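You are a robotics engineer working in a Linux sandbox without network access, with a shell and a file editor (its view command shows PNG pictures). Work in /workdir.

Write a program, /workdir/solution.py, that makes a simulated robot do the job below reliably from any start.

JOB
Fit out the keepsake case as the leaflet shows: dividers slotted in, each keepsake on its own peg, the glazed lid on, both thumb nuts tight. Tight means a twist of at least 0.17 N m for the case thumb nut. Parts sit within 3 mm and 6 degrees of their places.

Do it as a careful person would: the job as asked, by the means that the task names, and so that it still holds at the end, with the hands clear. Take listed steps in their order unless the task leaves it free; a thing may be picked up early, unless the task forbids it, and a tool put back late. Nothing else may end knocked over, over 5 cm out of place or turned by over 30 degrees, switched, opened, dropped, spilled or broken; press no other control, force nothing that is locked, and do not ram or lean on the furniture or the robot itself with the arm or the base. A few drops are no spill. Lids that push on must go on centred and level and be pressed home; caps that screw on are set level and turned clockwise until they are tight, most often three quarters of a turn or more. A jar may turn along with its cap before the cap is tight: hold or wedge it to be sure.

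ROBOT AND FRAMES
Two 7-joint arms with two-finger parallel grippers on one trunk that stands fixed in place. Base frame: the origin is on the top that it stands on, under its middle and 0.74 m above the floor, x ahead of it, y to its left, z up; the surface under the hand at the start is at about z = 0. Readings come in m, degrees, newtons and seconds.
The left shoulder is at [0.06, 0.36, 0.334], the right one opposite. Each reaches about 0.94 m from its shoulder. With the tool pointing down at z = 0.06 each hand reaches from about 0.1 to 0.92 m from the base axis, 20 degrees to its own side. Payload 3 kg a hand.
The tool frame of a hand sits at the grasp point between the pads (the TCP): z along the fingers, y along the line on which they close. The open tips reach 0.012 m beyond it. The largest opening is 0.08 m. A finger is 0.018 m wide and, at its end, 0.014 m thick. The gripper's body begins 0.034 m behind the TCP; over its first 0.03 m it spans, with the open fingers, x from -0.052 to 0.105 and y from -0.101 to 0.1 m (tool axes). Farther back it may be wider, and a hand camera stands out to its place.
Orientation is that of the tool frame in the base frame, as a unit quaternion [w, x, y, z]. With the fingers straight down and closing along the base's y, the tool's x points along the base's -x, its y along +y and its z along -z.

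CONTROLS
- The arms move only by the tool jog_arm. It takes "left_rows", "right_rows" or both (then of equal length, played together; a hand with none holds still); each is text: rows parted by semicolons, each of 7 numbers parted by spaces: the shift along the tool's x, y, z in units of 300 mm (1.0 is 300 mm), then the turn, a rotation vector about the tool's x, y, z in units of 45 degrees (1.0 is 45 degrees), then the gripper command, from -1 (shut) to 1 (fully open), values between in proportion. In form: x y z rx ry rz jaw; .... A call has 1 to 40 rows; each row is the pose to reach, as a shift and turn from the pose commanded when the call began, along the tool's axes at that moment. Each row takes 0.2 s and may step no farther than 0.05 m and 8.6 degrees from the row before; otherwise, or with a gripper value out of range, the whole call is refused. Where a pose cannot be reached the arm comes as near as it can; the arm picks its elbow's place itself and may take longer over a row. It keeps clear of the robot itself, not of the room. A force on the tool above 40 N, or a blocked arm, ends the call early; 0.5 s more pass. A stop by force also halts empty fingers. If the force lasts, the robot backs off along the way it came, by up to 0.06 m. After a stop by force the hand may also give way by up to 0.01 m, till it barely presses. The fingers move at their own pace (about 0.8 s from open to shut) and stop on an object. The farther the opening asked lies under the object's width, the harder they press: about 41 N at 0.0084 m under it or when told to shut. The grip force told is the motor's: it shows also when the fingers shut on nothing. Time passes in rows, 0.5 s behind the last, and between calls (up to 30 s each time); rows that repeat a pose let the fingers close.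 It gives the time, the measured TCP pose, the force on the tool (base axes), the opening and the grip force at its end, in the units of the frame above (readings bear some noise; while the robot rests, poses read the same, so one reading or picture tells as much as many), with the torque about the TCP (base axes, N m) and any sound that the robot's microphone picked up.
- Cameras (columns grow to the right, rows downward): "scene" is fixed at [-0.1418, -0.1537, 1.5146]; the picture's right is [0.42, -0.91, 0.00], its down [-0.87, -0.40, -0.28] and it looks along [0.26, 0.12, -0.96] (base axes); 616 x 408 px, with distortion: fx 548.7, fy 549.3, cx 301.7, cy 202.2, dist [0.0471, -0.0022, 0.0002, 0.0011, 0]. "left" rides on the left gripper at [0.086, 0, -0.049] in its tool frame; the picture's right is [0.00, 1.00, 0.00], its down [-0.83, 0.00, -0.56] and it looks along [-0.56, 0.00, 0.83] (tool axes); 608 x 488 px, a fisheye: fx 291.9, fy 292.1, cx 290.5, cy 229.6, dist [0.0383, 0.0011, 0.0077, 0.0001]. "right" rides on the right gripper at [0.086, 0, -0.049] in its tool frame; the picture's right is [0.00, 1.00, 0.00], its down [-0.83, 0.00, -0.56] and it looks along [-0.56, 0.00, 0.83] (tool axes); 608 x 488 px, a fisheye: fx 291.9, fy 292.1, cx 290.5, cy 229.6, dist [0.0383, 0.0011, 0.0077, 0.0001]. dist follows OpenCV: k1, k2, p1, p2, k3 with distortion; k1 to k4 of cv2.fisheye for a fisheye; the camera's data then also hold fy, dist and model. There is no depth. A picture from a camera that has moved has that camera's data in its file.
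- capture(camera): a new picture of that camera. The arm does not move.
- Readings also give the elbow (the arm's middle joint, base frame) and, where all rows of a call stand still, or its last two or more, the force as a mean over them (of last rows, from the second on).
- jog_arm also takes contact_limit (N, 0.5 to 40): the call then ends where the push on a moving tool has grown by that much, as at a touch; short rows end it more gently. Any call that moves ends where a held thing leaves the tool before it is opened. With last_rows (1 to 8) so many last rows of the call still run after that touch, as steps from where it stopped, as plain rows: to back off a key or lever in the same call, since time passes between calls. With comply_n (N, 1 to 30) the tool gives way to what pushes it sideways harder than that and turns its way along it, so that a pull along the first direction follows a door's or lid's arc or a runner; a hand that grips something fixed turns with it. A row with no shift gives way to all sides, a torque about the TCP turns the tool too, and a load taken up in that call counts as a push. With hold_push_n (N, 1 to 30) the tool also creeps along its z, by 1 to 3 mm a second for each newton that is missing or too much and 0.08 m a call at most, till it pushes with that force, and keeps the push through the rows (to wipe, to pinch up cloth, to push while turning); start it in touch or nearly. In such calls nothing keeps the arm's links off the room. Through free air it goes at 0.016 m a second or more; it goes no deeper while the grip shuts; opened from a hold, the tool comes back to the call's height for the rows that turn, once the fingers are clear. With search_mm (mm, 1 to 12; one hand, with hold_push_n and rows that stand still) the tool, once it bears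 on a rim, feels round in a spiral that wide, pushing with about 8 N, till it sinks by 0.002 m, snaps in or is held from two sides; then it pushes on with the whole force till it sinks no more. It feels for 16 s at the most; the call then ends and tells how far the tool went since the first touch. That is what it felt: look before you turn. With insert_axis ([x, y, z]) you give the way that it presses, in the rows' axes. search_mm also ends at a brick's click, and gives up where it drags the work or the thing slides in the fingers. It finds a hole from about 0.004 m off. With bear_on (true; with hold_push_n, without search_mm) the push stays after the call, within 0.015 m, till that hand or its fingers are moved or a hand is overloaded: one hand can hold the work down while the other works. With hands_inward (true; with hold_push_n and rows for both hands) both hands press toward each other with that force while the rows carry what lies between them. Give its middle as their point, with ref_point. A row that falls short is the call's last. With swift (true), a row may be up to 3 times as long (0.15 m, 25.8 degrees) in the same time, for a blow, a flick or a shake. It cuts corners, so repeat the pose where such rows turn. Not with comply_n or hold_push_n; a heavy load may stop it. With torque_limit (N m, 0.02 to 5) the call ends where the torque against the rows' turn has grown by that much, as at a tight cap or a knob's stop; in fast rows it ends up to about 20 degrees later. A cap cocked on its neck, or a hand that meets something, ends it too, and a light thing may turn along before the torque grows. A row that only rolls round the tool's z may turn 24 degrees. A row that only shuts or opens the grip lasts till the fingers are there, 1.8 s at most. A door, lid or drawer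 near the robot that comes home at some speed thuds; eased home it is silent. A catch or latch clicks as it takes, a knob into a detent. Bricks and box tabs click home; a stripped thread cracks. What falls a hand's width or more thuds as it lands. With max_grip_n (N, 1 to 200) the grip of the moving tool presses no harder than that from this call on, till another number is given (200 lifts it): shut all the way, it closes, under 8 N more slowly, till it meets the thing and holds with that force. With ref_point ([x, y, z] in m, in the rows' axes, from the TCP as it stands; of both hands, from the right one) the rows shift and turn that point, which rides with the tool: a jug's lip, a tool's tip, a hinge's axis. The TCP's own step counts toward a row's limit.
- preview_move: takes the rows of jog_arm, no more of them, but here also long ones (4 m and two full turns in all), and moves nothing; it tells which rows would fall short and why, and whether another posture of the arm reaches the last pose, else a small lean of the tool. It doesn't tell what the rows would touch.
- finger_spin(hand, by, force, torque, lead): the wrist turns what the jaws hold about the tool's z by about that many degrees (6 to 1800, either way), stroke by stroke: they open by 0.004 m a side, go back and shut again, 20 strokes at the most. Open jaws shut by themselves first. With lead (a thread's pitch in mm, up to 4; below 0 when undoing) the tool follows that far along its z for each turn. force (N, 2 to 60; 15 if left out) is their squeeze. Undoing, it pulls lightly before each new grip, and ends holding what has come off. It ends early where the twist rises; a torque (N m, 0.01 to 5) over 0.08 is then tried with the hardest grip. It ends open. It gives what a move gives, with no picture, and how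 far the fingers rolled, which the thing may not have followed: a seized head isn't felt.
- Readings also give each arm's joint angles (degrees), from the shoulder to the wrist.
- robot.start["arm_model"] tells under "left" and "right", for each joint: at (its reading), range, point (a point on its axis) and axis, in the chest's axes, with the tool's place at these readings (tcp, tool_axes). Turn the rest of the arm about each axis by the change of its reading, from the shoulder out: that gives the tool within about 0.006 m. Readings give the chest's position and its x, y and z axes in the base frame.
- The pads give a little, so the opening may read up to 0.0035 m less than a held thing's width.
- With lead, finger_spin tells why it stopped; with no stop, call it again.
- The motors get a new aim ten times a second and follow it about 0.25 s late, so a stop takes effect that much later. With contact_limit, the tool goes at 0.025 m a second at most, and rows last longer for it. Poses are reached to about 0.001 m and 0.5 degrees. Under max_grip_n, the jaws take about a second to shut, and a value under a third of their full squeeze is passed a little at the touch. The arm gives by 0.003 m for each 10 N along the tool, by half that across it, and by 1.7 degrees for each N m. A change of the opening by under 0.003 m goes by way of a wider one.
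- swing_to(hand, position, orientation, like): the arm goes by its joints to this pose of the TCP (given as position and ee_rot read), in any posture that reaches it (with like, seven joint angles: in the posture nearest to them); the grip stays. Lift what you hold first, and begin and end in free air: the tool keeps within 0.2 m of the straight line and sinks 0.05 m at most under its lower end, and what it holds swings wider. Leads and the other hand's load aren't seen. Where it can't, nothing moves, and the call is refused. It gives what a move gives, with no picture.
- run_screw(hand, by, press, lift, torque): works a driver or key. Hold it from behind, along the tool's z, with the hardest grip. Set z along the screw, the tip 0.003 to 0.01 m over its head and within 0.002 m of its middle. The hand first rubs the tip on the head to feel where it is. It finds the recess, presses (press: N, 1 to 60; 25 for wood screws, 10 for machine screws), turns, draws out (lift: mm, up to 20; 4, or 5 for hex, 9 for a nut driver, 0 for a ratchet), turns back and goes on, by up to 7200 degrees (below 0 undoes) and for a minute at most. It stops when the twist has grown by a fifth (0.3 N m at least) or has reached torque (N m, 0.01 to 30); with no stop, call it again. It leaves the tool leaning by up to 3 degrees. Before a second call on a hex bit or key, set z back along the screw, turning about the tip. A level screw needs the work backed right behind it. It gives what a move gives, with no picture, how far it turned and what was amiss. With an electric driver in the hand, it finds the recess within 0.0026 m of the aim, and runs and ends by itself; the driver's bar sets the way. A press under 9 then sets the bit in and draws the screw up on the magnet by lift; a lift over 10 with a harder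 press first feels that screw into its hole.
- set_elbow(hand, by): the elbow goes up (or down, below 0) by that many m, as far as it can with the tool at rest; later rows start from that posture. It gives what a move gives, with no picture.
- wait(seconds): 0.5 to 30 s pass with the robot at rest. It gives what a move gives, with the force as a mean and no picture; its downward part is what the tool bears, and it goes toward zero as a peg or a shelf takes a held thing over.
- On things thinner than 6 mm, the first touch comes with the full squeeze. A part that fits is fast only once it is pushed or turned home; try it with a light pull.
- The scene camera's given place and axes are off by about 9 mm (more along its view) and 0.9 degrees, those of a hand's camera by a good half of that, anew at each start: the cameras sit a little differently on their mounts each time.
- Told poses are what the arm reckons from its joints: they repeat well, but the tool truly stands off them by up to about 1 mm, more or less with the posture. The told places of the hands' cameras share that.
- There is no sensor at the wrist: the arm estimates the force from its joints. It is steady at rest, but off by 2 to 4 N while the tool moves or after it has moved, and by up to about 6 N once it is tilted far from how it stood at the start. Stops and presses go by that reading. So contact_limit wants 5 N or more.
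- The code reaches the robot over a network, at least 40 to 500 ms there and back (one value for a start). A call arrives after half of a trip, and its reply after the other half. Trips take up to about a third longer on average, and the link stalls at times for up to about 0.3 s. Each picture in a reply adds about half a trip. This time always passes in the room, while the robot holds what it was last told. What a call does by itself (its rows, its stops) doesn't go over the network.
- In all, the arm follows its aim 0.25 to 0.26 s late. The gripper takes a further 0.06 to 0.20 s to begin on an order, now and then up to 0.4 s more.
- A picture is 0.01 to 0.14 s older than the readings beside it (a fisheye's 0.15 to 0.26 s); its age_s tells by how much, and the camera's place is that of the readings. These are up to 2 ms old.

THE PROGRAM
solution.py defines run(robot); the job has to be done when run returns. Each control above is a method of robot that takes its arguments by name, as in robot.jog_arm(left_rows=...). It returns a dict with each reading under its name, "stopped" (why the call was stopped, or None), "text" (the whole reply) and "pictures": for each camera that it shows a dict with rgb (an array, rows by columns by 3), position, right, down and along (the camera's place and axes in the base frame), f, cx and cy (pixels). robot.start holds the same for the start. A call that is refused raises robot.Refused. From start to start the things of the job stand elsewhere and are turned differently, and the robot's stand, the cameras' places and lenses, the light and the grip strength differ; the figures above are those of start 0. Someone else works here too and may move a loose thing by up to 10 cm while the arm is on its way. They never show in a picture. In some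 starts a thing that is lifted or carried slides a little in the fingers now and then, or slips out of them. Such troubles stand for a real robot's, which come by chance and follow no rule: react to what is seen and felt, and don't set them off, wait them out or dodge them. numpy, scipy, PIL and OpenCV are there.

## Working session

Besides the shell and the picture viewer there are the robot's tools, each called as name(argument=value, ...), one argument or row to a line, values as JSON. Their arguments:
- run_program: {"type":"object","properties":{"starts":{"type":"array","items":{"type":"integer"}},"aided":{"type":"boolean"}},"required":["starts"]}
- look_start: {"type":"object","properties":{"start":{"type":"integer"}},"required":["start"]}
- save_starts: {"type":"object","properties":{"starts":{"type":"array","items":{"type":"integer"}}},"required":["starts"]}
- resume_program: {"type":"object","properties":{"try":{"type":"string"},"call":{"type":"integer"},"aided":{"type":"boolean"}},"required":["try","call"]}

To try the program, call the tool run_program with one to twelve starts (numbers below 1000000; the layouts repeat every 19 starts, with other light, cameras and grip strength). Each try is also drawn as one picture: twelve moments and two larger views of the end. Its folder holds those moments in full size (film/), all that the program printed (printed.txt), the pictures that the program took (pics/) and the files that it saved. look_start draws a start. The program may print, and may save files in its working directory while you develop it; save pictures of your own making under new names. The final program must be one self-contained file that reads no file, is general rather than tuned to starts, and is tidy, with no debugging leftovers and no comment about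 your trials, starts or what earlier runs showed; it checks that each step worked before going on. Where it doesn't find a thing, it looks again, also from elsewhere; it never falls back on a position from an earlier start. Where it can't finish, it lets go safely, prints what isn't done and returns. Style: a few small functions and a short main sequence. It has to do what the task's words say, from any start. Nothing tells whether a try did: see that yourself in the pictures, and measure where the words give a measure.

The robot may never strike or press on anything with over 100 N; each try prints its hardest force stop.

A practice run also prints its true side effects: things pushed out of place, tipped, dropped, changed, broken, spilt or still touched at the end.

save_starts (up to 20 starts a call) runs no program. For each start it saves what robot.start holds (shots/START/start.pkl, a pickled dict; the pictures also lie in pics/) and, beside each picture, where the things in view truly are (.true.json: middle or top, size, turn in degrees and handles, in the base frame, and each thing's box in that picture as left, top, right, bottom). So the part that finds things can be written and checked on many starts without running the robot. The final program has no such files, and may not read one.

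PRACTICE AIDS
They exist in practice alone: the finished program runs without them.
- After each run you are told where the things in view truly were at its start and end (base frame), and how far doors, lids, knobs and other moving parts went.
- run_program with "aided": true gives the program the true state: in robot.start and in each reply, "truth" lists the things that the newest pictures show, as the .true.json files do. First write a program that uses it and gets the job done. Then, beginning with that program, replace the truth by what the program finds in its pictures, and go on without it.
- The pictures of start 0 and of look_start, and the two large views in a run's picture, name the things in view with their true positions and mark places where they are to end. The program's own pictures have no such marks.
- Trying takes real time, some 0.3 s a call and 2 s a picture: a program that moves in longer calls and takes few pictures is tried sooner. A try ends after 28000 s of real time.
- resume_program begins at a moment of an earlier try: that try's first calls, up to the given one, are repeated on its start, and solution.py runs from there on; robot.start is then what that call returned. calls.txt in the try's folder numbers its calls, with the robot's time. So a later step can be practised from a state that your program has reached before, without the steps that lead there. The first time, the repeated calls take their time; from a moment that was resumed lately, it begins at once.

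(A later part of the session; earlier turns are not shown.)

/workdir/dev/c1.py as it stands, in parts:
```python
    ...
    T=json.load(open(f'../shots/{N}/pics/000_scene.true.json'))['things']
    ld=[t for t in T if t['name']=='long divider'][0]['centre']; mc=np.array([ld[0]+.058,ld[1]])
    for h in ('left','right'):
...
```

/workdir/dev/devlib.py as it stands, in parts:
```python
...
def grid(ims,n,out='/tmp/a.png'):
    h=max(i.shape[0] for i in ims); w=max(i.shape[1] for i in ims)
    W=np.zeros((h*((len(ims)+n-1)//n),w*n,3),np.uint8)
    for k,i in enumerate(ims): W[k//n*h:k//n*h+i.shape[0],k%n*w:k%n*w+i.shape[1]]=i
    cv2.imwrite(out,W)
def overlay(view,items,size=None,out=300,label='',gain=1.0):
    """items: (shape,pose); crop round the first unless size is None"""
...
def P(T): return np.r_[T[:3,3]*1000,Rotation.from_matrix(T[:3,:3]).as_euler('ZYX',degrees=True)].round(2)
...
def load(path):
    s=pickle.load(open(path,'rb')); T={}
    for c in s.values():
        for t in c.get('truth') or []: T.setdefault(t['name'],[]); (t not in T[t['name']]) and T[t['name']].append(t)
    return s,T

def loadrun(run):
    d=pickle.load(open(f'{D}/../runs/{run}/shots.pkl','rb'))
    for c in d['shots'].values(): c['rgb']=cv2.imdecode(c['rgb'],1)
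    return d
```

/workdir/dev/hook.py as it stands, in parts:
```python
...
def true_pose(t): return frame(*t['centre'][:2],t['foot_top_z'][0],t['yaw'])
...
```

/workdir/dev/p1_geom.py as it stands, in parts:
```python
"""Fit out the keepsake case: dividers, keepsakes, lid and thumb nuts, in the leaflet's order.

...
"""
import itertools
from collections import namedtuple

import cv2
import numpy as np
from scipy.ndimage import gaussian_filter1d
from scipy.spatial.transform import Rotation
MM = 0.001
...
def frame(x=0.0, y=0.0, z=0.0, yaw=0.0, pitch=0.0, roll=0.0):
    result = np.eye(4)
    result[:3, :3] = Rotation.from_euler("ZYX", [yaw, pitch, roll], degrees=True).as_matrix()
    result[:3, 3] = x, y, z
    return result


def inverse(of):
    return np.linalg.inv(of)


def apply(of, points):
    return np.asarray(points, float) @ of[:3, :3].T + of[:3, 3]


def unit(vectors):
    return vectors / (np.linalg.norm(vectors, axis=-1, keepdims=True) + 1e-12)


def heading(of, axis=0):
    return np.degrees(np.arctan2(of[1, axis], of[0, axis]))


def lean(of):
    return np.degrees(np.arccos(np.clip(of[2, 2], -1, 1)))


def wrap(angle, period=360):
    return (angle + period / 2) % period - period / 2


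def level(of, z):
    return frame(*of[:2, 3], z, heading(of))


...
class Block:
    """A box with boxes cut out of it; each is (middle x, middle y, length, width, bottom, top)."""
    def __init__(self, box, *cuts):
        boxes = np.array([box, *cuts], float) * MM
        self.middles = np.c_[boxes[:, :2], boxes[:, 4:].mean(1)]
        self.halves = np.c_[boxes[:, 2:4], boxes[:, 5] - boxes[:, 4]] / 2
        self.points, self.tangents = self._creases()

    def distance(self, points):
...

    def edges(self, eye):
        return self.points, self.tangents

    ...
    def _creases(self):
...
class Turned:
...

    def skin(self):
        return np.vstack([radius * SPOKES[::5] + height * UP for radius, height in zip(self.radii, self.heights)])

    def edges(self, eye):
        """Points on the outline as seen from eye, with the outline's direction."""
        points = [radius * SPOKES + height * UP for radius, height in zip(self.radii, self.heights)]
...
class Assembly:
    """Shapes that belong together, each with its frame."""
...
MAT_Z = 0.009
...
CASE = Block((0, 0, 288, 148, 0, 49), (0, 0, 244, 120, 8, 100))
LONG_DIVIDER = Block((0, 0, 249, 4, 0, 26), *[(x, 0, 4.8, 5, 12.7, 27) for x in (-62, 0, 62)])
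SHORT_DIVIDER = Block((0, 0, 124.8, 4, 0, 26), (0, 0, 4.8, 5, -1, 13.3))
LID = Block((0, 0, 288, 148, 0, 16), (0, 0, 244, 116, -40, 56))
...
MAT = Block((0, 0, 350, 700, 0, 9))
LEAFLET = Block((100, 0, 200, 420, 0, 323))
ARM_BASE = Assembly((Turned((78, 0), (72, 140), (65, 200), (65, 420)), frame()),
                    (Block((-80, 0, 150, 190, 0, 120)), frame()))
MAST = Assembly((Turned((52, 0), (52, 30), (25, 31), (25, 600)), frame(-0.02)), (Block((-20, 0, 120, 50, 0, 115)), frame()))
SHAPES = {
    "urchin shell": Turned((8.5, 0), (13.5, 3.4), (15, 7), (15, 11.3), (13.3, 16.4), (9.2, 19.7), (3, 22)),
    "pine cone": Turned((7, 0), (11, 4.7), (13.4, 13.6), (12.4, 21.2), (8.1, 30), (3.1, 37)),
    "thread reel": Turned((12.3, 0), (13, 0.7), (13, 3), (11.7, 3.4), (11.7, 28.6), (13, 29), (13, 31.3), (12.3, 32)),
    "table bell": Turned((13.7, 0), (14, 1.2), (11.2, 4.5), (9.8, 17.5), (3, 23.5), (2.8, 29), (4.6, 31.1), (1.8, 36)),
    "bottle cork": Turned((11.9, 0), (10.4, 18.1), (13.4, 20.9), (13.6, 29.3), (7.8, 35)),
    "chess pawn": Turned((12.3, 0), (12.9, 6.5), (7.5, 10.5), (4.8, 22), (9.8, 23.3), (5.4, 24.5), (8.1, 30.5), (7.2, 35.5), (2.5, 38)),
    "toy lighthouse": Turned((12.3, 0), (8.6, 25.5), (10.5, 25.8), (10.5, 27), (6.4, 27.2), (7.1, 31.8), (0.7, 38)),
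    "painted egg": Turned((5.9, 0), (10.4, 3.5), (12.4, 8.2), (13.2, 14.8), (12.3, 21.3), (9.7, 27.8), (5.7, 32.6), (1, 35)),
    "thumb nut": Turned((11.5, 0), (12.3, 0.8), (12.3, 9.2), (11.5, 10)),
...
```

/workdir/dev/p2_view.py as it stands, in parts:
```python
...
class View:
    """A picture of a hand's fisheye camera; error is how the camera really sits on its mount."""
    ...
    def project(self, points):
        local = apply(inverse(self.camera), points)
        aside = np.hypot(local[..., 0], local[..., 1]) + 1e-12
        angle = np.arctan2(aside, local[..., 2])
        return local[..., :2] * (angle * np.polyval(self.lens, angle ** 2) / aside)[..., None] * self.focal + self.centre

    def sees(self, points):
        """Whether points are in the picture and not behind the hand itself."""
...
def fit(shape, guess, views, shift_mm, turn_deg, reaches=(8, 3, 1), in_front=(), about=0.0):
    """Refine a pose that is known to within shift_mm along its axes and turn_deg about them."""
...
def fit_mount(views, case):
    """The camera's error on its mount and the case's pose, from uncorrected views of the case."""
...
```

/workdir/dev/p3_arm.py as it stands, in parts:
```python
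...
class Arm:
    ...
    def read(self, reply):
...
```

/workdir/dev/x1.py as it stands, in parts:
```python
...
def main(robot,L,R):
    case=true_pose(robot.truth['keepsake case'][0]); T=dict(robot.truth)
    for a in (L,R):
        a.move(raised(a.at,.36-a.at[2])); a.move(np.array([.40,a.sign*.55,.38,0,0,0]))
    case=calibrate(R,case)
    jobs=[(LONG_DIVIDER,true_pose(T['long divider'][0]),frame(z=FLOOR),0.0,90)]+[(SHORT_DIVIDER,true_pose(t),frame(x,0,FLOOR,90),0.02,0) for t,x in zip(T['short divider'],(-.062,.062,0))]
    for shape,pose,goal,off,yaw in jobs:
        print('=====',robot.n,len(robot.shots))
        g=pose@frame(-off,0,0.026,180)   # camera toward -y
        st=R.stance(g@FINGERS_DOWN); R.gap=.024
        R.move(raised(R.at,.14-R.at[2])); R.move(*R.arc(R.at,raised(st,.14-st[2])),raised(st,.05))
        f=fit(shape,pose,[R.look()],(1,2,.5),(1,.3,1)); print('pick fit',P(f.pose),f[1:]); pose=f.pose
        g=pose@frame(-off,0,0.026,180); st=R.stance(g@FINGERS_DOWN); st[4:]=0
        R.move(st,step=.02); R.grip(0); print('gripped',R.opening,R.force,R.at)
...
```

```bash
cd /workdir/dev; python - <<'EOF'
import re
s=open('p1_geom.py').read()
s=s.replace("import itertools\nfrom collections import namedtuple\n","import itertools\nfrom collections import namedtuple\nfrom functools import cached_property\n")
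s=s.replace("from scipy.ndimage import gaussian_filter1d","from scipy.ndimage import gaussian_filter, gaussian_filter1d")
s=s.replace('''    def edges(self, eye):
        each = [(pose, *shape''','''    def skin(self):
        return np.vstack([apply(pose, shape.skin()) for shape, pose in self.members])

    def edges(self, eye):
        each = [(pose, *shape''')
s=s.replace('''        self.points, self.tangents = self._creases()
''','''        self.height = boxes[0, 5]
        self.points, self.tangents = self._creases()
''')
open('p1_geom.py','w').write(s)
EOF
git mv 2>/dev/null; mv p3_arm.py p4_arm.py; mv p4_bench.py p5_bench.py
cat > p3_find.py <<'EOF'


# ---------------------------------------------------------------- finding things by their paint

PAINTS = {
    "mat": [(105, 116, 119)],
    "pale wood": [(180, 157, 125), (128, 113, 92)],
    "cork": [(170, 134, 91), (115, 85, 52)],
    "brass": [(140, 112, 48), (190, 187, 125)],
    "brown": [(66, 48, 37)],
    "black": [(36, 37, 39), (70, 73, 80)],
    "white": [(172, 171, 167)],
    "red": [(130, 43, 42), (172, 108, 103)],
    "blue": [(80, 123, 163)],
    "violet": [(139, 112, 158)],
}
GRID = 0.004
TABLE = np.stack(np.meshgrid(np.arange(-0.06, 0.8, GRID), np.arange(-0.56, 0.8, GRID), indexing="ij"), axis=-1)
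Find = namedtuple("Find", "gain share pose")


def tone(rgb):
    """Brightness, redness and blueness, in units of how much they vary on one paint."""
    return np.log(np.float32(rgb) + 10) @ np.float32([[1.1, 20, 0], [1.1, -20, -20], [1.1, 0, 20]])


def balanced(image):
    """The picture's tones, freed of the light and colour cast that show on the mat and the table."""
    tones = tone(cv2.GaussianBlur(image, (0, 0), 0.8))
    off = tones[::8, ::8, None] - tone([PAINTS["mat"][0], PAINTS["pale wood"][0]])
    cast = 0 * off[:, :, 0]
    for leeway in (2.0, 1.3, 1.0):
        weights = np.exp(-0.6 * np.sum(((off - cast[:, :, None]) / [leeway, 1, 1]) ** 2, axis=-1, keepdims=True))
        sums = [gaussian_filter(each.sum(2), (5, 5, 0)) + 0.2 * each.mean((0, 1, 2)) for each in (weights * off, weights)]
        cast = sums[0] / (sums[1] + 1e-9)
    return tones - cv2.resize(np.float32(cast), tones.shape[1::-1])


class Sight:
    """How much each pixel of a view speaks for each paint, from -1 to 1."""

    def __init__(self, view, known=()):
        self.view, tones = view, balanced(view.image)
        odds = np.stack([sum((1 + np.sum((tones - shade) ** 2, axis=-1) / 8) ** -6 for shade in tone(shades))
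                         for shades in PAINTS.values()], axis=-1)
        self.votes = np.float16(2 * odds / odds.sum(-1, keepdims=True) - 1)
        self.open = np.ones(tones.shape[:2], np.uint8)
        for shape, pose in known:
            self.cover(shape, pose)

    def cover(self, shape, pose):
        """Silence the pixels that a known thing takes up."""
        pixels = self.view.project(apply(pose, shape.skin()))
        pixels = pixels[np.linalg.norm(pixels - self.view.centre, axis=1) < 1.4 * self.view.focal[0]]
        if len(pixels):
            cv2.fillConvexPoly(self.open, cv2.convexHull(np.int32(pixels.round())), 0)

    def vote(self, points, paints):
        """The votes for paints at points, and whether there are any."""
        column, row = np.moveaxis(np.clip(self.view.project(points) + 0.5, 0, np.array(self.open.shape[::-1]) - 1).astype(int), -1, 0)
        return self.votes[row, column, paints] * self.open[row, column], self.open[row, column]


class Kind:
    """A shape with its coats, each (paint, from which height in mm), and the poses in which it may rest."""

    def __init__(self, name, shape, *coats, hold=0.0, waist=0.0):
        self.name, self.shape, self.coats = name, shape, coats
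        self.hold, self.waist = hold * MM, waist * MM
        self.round = isinstance(shape, Turned)
        self.middle = frame(z=shape.height / 2)

    @cached_property
    def surface(self):
        """Points spread evenly over the surface, their normals and their paints."""
        skin, step = self.shape.skin(), MM if self.round else 2 * MM
        axes = [np.arange(low - 1.7 * step, high + 2 * step, step) for low, high in zip(skin.min(0), skin.max(0))]
        points = np.stack(np.meshgrid(*axes, indexing="ij"), axis=-1)
        distance = self.shape.distance(points)
        slope = np.stack(np.gradient(distance, step), axis=-1)
        depth = distance / (np.linalg.norm(slope, axis=-1) + 1e-9)
        near = np.argwhere(np.abs(depth) < step / 2)
        picked = tuple(near[np.random.default_rng(0).choice(len(near), 300, replace=False)].T)
        normals = unit(slope[picked])
        points = points[picked] - depth[picked][:, None] * normals
        paints, starts = zip(*self.coats)
        coat = np.searchsorted(starts[1:], points[:, 2] / MM)
        return points, normals, np.array([list(PAINTS).index(paint) for paint in paints])[coat]


def likeness(kind, poses, sights):
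    """For poses near each other: the net share of a thing's surface that shows its paint, and its share of what is seen."""
    points, normals, paints = kind.surface
    turns = poses[:, :3, :3].transpose(0, 2, 1)
    points, normals = points @ turns + poses[:, None, :3, 3], normals @ turns
    gain, area, looks = np.zeros(len(poses)), 1e-9, 0.5
    for sight in sights:
        seen = sight.view.sees(points[0])
        if seen.any():
            facing = np.maximum(0, np.sum(unit(sight.view.camera[:3, 3] - poses[:, None, :3, 3]) * normals[:, seen], axis=-1))
            votes, counted = sight.vote(points[:, seen], paints[seen])
            gain += np.sum(facing * votes, axis=1)
            area += np.sum(facing * counted, axis=1)
            looks += counted[0].sum() / len(seen)
    return gain / (looks * len(paints)), gain / (area + 0.03 * len(paints))


def settled(kind, poses, ground):
    """Poses let down until they touch the ground."""
    skin = kind.shape.skin() if kind.round else kind.surface[0]
    points = skin @ poses[:, :3, :3].transpose(0, 2, 1) + poses[:, None, :3, 3]
    poses[:, 2, 3] -= np.min(points[..., 2] - ground(points), axis=1)
    return poses


def climb(kind, seeds, sights, ground, turns):
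    """The best pose near the seeds, by keeping the best of ever smaller random changes."""
    chance, poses = np.random.default_rng(0), np.array(seeds)
    for spread in np.geomspace(1, 0.15, 8):
        tries = poses[chance.integers(len(poses), size=100)] @ kind.middle
        change = Rotation.from_rotvec(chance.normal(size=(100, 3)) * turns * spread, degrees=True)
        tries[:, :3, :3] = change.as_matrix() @ tries[:, :3, :3]
        tries[:, :2, 3] += chance.normal(size=(100, 2)) * 5 * MM * spread
        poses = settled(kind, np.concatenate([poses, tries @ inverse(kind.middle)]), ground)
        gain, share = likeness(kind, poses, sights)
        best = np.argsort(-gain)[:6]
        found, poses = Find(gain[best[0]], share[best[0]], poses[best[0]]), poses[best]
    return found


def find_near(kind, spot, sights, ground):
    """How a thing rests at about spot: standing, unless lying or leaning explains the pictures clearly better."""
    def tipped(yaws, pitch):
        return [frame(*spot[:3, 3], yaw, pitch) @ inverse(kind.middle) for yaw in yaws]

    if not kind.round:
        return climb(kind, [spot @ inverse(kind.middle)], sights, ground, (0.5, 0.5, 3))
    standing = climb(kind, tipped([0], 0), sights, ground, 0)
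    if standing.share < -0.3:
        return standing
    lying = climb(kind, tipped(range(0, 360, 30), 90), sights, ground, (8, 8, 15))
    others = [lying, climb(kind, [lying.pose @ kind.middle @ frame(pitch=180) @ inverse(kind.middle)], sights, ground, 8),
              climb(kind, [standing.pose], sights, ground, (15, 15, 0)), climb(kind, tipped([0], 180), sights, ground, 0)]
    other = max(others, key=lambda each: each.gain)
    return other if other.gain > 1.1 * standing.gain else standing


def likely_spots(kind, sights, ground, count):
    """Frames for a thing's middle where the table, seen from above, shows its paints in its outline."""
    height = MAT_Z + (kind.shape.height / 2 if kind.round else kind.shape.height - 3 * MM)
    points = np.dstack([TABLE, np.full(TABLE.shape[:2], height)])
    paints = {list(PAINTS).index(paint) for paint, _ in kind.coats if paint != "pale wood" or not kind.round}
    total, looks = 0, 0.5
    for sight in sights:
        seen = sight.view.sees(points)
        for paint in paints:
            votes, counted = sight.vote(points, paint)
            total = total + seen * (votes + counted)
        looks = looks + seen * counted
    steps = np.arange(-1, 1.001, 1 / round(np.abs(kind.shape.skin()).max() * 1.2 / GRID + 5))
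    patch = np.stack(np.meshgrid(*[steps * GRID * (len(steps) // 2)] * 2, [height - MAT_Z], indexing="ij"), axis=-1)[:, :, 0]
    yaws, fits = [0] if kind.round else range(-180, 0, 4), []
    for yaw in yaws:
        distance = kind.shape.distance(apply(frame(yaw=-yaw), patch))
        inside, around = distance < 2 * MM, (distance > 0.01) & (distance < 0.02)
        fits.append(cv2.filter2D(np.float32(total / looks), -1, inside / inside.sum() - around / around.sum()))
    best = np.max(fits, axis=0)
    peaks = np.argwhere(best == cv2.dilate(best, np.ones((9, 9))))
    peaks = sorted(map(tuple, peaks), key=lambda peak: -best[peak])[:count]
    return [frame(*TABLE[peak], height, yaws[np.argmax([each[peak] for each in fits])]) for peak in peaks]


def find(kind, sights, ground):
    """Where a thing is anywhere on the table."""
    spots = likely_spots(kind, sights, ground, 3)
    return max((find_near(kind, spot, sights, ground) for spot in spots), key=lambda each: each.gain)


KINDS = {kind.name: kind for kind in [
    Kind("case", CASE, ("black", 0), ("white", 7.5), ("black", 8.5)),
    Kind("mat", MAT, ("mat", 0)),
    Kind("long divider", LONG_DIVIDER, ("pale wood", 0), hold=26),
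    Kind("short divider", SHORT_DIVIDER, ("pale wood", 0), hold=26),
    Kind("lid", LID, ("cork", 0), hold=17),
    Kind("urchin shell", SHAPES["urchin shell"], ("violet", 0), hold=21.5, waist=10),
    Kind("pine cone", SHAPES["pine cone"], ("brown", 0), hold=24, waist=20),
    Kind("thread reel", SHAPES["thread reel"], ("pale wood", 0), ("red", 3), hold=35, waist=22),
    Kind("table bell", SHAPES["table bell"], ("brass", 0), hold=33, waist=22),
    Kind("bottle cork", SHAPES["bottle cork"], ("cork", 0), hold=34, waist=24),
    Kind("chess pawn", SHAPES["chess pawn"], ("black", 0), hold=32, waist=25),
    Kind("toy lighthouse", SHAPES["toy lighthouse"], ("white", 0), ("red", 7), ("white", 12), ("black", 27.1), ("red", 31.5), hold=31, waist=23),
    Kind("painted egg", SHAPES["painted egg"], ("blue", 0), hold=26, waist=18),
    Kind("thumb nut", SHAPES["thumb nut"], ("brass", 0), hold=15.5, waist=5),
]}
EOF
cat > f1.py <<'EOF'
from devlib import *
TN={'case':'keepsake case','lid':'glazed case lid','thumb nut':'case thumb nut'}
def err(kind,pose,T):
    c=(pose@kind.middle)[:3,3]; ts=T.get(TN.get(kind.name,kind.name))
    if not ts: return ''
    t=min(ts,key=lambda t:np.linalg.norm(c[:2]-t['centre'][:2]))
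    return 'err %s tilt %d/%d'%(((c-t['centre'])*1e3).round(0),lean(pose),t['tilt'])+('' if kind.round else ' yaw %.1f'%wrap(heading(pose)-t['yaw'],180))
if __name__=='__main__':
  for run in sys.argv[1:]:
    s,T=load(f'../runs/{run}/shots.pkl'); views=[]
    for h in 'rl':
        t0=time.time(); sg=[Sight(View(s[h+'s%d'%i],.08,np.eye(4))) for i in range(3)]; t1=time.time()
        f=find(KINDS['case'],sg,lambda p:MAT_Z); print(h,'case',f[:2],err(KINDS['case'],f.pose,T),t1-t0,time.time()-t1)
        m,c=fit_mount([View(s[h+'c%d'%i],.08,np.eye(4)) for i in range(4)],level(f.pose,MAT_Z)); print(P(m),P(c.pose),c[1:])
        views+=[View(s[h+'s%d'%i],.08,m) for i in range(3)]
    known=[(CASE,c.pose),(MAST,frame()),(ARM_BASE,frame(.06,.36)),(ARM_BASE,frame(.06,-.36))]
    sg=[Sight(v,known) for v in views]
    t0=time.time(); f=find(KINDS['mat'],sg,lambda p:0); print('mat',f[:2],P(f.pose),np.array(T['long divider'][0]['centre'][:2])+[.058,0],time.time()-t0)
    m=fit(MAT,level(f.pose,0),views,(8,8,.1),(.01,.01,2),(12,4,1),known); print(P(m.pose),m[1:]); mat=m.pose
    ground=lambda p: MAT_Z*np.all(np.abs(apply(inverse(mat),p)[...,:2])<MAT.halves[0,:2],axis=-1)
    for x in sg: x.cover(LEAFLET,frame(mat[0,3]+.1855,mat[1,3],.005,0,30))
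    for n in ['lid','long divider']+['short divider']*3+list(SHAPES)+['thumb nut']:
        t0=time.time(); k=KINDS[n]; f=find(k,sg,ground); print('%-15s gain %.3f share %.2f'%(n,*f[:2]),err(k,f.pose,T),'%.1fs'%(time.time()-t0))
        for x in sg: x.cover(k.shape,f.pose)
    for n in ['short divider']+list(SHAPES):
        f=find(KINDS[n],sg,ground); print('  ghost',n,'%.3f %.2f'%f[:2],end='')
    print()
    grid([np.uint8(x.view.image*(.4+.6*x.open[...,None]))[::-1,::-1,::-1] for x in sg],3)
EOF
OMP_NUM_THREADS=1 python f1.py 007_start1 007_start4
```

```text
r case (np.float64(0.14424299392779927), np.float64(0.5481544118771724)) err [ -4.  -2. -12.] tilt 0/0 yaw -1.6 0.4740302562713623 0.5618155002593994
[ 1.61  1.65 -5.86 -0.08  0.07 -0.18] [407.05 215.05   9.09 -90.     0.     0.  ] (np.float64(0.8791208791208791), 910)
l case (np.float64(0.16778817743316665), np.float64(0.614596420326782)) err [  1.  -2. -12.] tilt 0/0 yaw 0.0 0.4403676986694336 0.4949641227722168
[ 3.9  -5.61 -0.22  0.4   0.04 -0.06] [406.27 214.8    9.02 -89.95   0.     0.  ] (np.float64(0.9155555555555556), 900)
mat (np.float64(0.1181049908725693), np.float64(0.29261728978888896)) [340.41 208.1    0.11 178.75   0.02  -0.01] [0.347 0.215] 0.9957644939422607
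[ 346.27  215.2    -0.14 -179.94    0.     -0.  ] (np.float64(0.9256410256410257), 780)
lid             gain 0.095 share 0.35 err [2. 3. 1.] tilt 0/0 yaw -0.6 0.8s
long divider    gain 0.106 share 0.71 err [-1. -7.  0.] tilt 1/0 yaw 0.1 0.8s
short divider   gain 0.144 share 0.78 err [-1.  1.  0.] tilt 0/0 yaw 0.3 0.8s
short divider   gain 0.175 share 0.84 err [-1. -0.  0.] tilt 0/0 yaw -0.5 0.9s
short divider   gain 0.179 share 0.89 err [ 288. -149.   -2.] tilt 0/0 yaw 6.3 0.9s
urchin shell    gain 0.225 share 0.81 err [-0. -1. -0.] tilt 0/0 1.3s
pine cone       gain 0.159 share 0.61 err [0. 8. 2.] tilt 89/103 1.0s
thread reel     gain 0.106 share 0.48 err [-2.  1.  2.] tilt 9/0 1.3s
table bell      gain 0.175 share 0.79 err [-388. -539.    0.] tilt 0/0 1.9s
bottle cork     gain 0.107 share 0.45 err [-3. -1. -0.] tilt 0/0 1.4s
chess pawn      gain 0.111 share 0.58 err [379. 300.   9.] tilt 65/0 1.9s
toy lighthouse  gain 0.060 share 0.37 err [280. 861. -15.] tilt 112/0 1.2s
painted egg     gain 0.094 share 0.43 err [-5. -2. -0.] tilt 50/0 1.6s
thumb nut       gain 0.196 share 0.75 err [217. -18.  -9.] tilt 0/0 2.2s
thumb nut       gain 0.090 share 0.31 err [ 0. -0. -0.] tilt 0/0 2.4s
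  ghost short divider 0.131 0.77  ghost urchin shell -0.010 -0.17  ghost pine cone -0.118 -0.67  ghost thread reel 0.037 0.28  ghost table bell 0.134 0.67  ghost bottle cork 0.102 0.48  ghost chess pawn 0.139 0.66  ghost toy lighthouse 0.015 0.17  ghost painted egg 0.000 0.00  ghost thumb nut 0.083 0.39
r case (np.float64(0.1792132956767336), np.float64(0.6671410874400114)) err [  3.  15. -10.] tilt 1/0 yaw -1.4 0.43070030212402344 0.4581751823425293
[-1.59 -2.6   3.86 -1.36  0.78 -0.07] [394.53 129.3    8.98 -88.39   0.     0.  ] (np.float64(0.5389755011135857), 898)
l case (np.float64(0.15444629600280832), np.float64(0.5971359378369312)) err [  5.   6. -10.] tilt 1/0 yaw 0.4 0.3644719123840332 0.44812679290771484
[-3.84 -8.2   5.    0.19  0.18 -0.5 ] [400.42 117.     9.01 -89.7    0.     0.  ] (np.float64(0.9002242152466368), 892)
mat (np.float64(0.14044887805721998), np.float64(0.33954212297169045)) [335.97 121.95   0.12 179.88   0.03   0.01] [0.34  0.117] 0.9861986637115479
[ 340.05  116.97   -0.1  -179.73    0.     -0.  ] (np.float64(0.611185086551265), 751)
lid             gain 0.022 share 0.08 err [-5.  4.  3.] tilt 1/0 yaw 0.1 0.8s
long divider    gain 0.091 share 0.65 err [235. 132.   1.] tilt 0/0 yaw -0.2 0.8s
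short divider   gain 0.198 share 0.92 err [ 290. -149.   -3.] tilt 0/0 yaw 7.3 0.8s
short divider   gain 0.151 share 0.90 err [-127.  271.   -8.] tilt 1/0 yaw 4.9 0.7s
short divider   gain 0.092 share 0.50 err [-1. -2.  0.] tilt 0/0 yaw 0.9 0.8s
urchin shell    gain 0.185 share 0.71 err [-0.  1.  3.] tilt 37/0 1.1s
pine cone       gain 0.109 share 0.53 err [ 0.  4. -1.] tilt 59/0 1.0s
thread reel     gain 0.149 share 0.62 err [-6. -9.  4.] tilt 130/0 1.0s
table bell      gain 0.076 share 0.31 err [-1.  0.  0.] tilt 0/0 1.8s
bottle cork     gain 0.087 share 0.38 err [2. 3. 3.] tilt 21/0 2.1s
chess pawn      gain 0.096 share 0.57 err [313. 274.  18.] tilt 0/99 1.9s
toy lighthouse  gain -0.079 share -0.48 err [322. 111.   8.] tilt 0/92 0.6s
painted egg     gain 0.057 share 0.24 err [ 3. -1.  1.] tilt 35/0 1.8s
thumb nut       gain 0.135 share 0.63 err [0. 1. 7.] tilt 46/0 1.8s
thumb nut       gain 0.083 share 0.37 err [-3.  2.  8.] tilt 96/0 1.8s
  ghost short divider 0.068 0.39  ghost urchin shell 0.016 0.20  ghost pine cone 0.012 0.17  ghost thread reel 0.162 0.69  ghost table bell 0.004 0.05  ghost bottle cork 0.035 0.20  ghost chess pawn 0.079 0.35  ghost toy lighthouse 0.042 0.37  ghost painted egg 0.000 0.00  ghost thumb nut 0.040 0.34
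```

View /tmp/a.png

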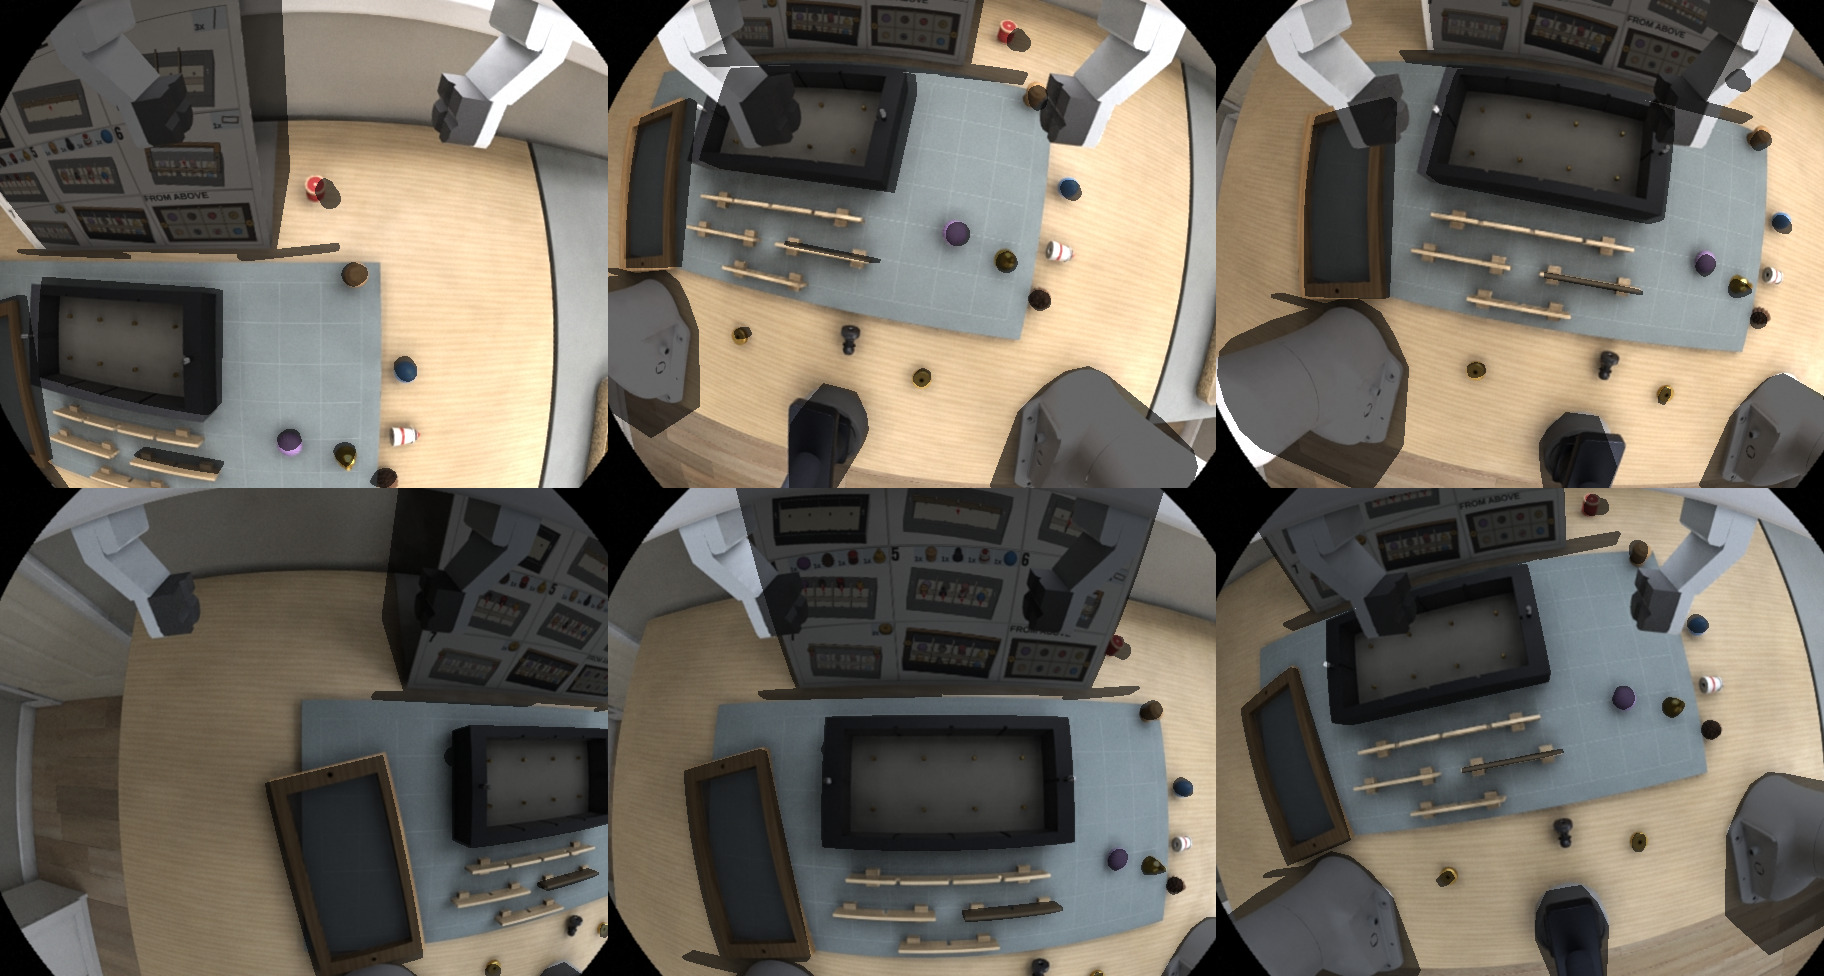

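```bash
cd /workdir/dev; ls p*_*.py
```

```text
p1_geom.py
p2_view.py
p3_find.py
p4_arm.py
p5_bench.py
```

```bash
cd /workdir/dev
cat > t7.py <<'EOF'
from f1 import *
s,T=load('../runs/007_start4/shots.pkl')
vs=[View(s['rc%d'%i],.08,np.eye(4)) for i in range(4)]
tr=true_pose(T['keepsake case'][0]); print(P(tr))
k=KINDS['case']
for i,v in enumerate(vs):
    f=find_near(k,tr@frame(.004,.01)@k.middle,[Sight(v)],lambda p:MAT_Z); print(i,P(f.pose),f[:2])
    f=fit(CASE,level(f.pose,MAT_Z),[v],(8,8,8),(1,1,2),(20,10,4,1)); print('   ',P(f.pose),f[1:], P(inverse(v.told)@tr@inverse(f.pose)@v.told))
rng=np.random.default_rng(1)
for j in range(8):
    g=tr@frame(*rng.normal(size=2)*.008,0,rng.normal()*1.5); t0=time.time(); m,c=fit_mount(vs,g); print(P(g)[[0,1,3]],P(m),P(c.pose)[[0,1,3]],c[1:],time.time()-t0)
EOF
OMP_NUM_THREADS=1 python t7.py
```

```text
[400. 118.   9. -90.   0.   0.]
0 [394.7  133.97   9.78 -88.55  -0.26   0.23] (np.float64(0.15859506711794186), np.float64(0.7091734880625583))
    [394.97 129.36   3.76 -90.01   0.33   3.39] (np.float64(0.5469798657718121), 298) [-9.83 21.71  0.88 -0.14 -0.3   3.39]
1 [397.24 122.95  10.87 -90.39   0.38  -1.02] (np.float64(0.13249436330942013), np.float64(0.5546156902380703))
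    [395.67 128.23  13.72 -89.95   0.14   0.15] (np.float64(0.5603448275862069), 232) [-9.76  2.47  6.1  -0.02 -0.15  0.15]
2 [393.56 120.04  11.05 -86.13   0.62   0.63] (np.float64(0.11821206058995615), np.float64(0.6421598636231106))
    [398.3  110.98  23.53 -89.89   0.05  -0.39] (np.float64(0.935672514619883), 171) [-0.54 -2.24 16.   -0.13 -0.39  0.05]
3 [392.56 120.56  10.78 -87.03   0.73   0.  ] (np.float64(0.11774255498494028), np.float64(0.5202665659601337))
    [397.74 126.59  11.18 -89.96   0.08  -0.17] (np.float64(0.6666666666666666), 183) [-1.18  5.69  6.66  0.11  0.09 -0.14]
[406.57 115.24 -89.5 ] [-1.87 -3.24 15.63 -0.1  -0.06 -0.08] [400.42 117.39 -89.88] (np.float64(0.934331797235023), 868) 0.4813382625579834
[407.24 128.43 -89.33] [-1.87 -3.24 15.62 -0.13 -0.05 -0.08] [400.41 117.42 -89.85] (np.float64(0.9331797235023042), 868) 0.47577404975891113
[404.65 122.3  -89.45] [-1.87 -3.24 15.63 -0.11 -0.05 -0.08] [400.41 117.41 -89.87] (np.float64(0.934331797235023), 868) 0.47834348678588867
[400.23 115.65 -89.18] [-1.87 -3.24 15.62 -0.12 -0.05 -0.08] [400.41 117.4  -89.86] (np.float64(0.9331797235023042), 868) 0.5301601886749268
[398.7  123.89 -90.72] [-1.54 -2.59  3.86 -1.34  0.76 -0.06] [394.54 129.25 -88.41] (np.float64(0.5423162583518931), 898) 0.48720693588256836
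[400.32 113.21 -90.44] [-1.87 -3.24 15.63 -0.08 -0.07 -0.08] [400.41 117.38 -89.91] (np.float64(0.934331797235023), 868) 0.4855217933654785
[397.94 124.26 -89.99] [-1.6  -2.62  3.86 -1.41  0.81 -0.08] [394.52 129.34 -88.32] (np.float64(0.5378619153674833), 898) 0.5032787322998047
[410.35 120.2  -88.49] [-1.86 -3.24 15.62 -0.14 -0.05 -0.08] [400.42 117.42 -89.84] (np.float64(0.9331797235023042), 868) 0.5126521587371826
```

```bash
cd /workdir/dev; cat > t8.py <<'EOF'
from f1 import *
d=loadrun('008_start0'); sh=d['shots']; m=d['mount']['right']
print([(k,c['call'],np.round(c['position'],2).tolist()) for k,c in sh.items()][:16])
H=lambda x:Block((x,0,16,26,0,10))
ims=[]
for k in (4,5):
    v=View(sh[k],sh[k]['opening'],m)
    it=[(Assembly((H(-84),frame()),(H(84),frame())),frame(.289,.115,.009,-90))]+[(Assembly((H(-37),frame()),(H(37),frame())),frame(x,y,.009,-90)) for x,y in((.242,.195),(.242,.035),(.197,.115))]
    ims.append(overlay(v,it,None,900))
grid(ims,2)
EOF
python t8.py
```

```text
[(0, 7, [0.38, 0.11, 0.27]), (1, 10, [0.34, 0.12, 0.18]), (2, 13, [0.41, 0.07, 0.17]), (3, 16, [0.38, 0.15, 0.17]), (4, 20, [0.29, 0.03, 0.13]), (5, 26, [0.29, 0.03, 0.19]), (6, 29, [0.41, 0.03, 0.14]), (7, 32, [0.41, 0.03, 0.14]), (8, 35, [0.41, 0.03, 0.14]), (9, 38, [0.41, 0.03, 0.14]), (10, 42, [0.41, 0.03, 0.13]), (11, 45, [0.41, 0.03, 0.09]), (12, 49, [0.41, 0.03, 0.16]), (13, 53, [0.24, 0.13, 0.13]), (14, 59, [0.24, 0.13, 0.19]), (15, 62, [0.34, 0.18, 0.14])]
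```

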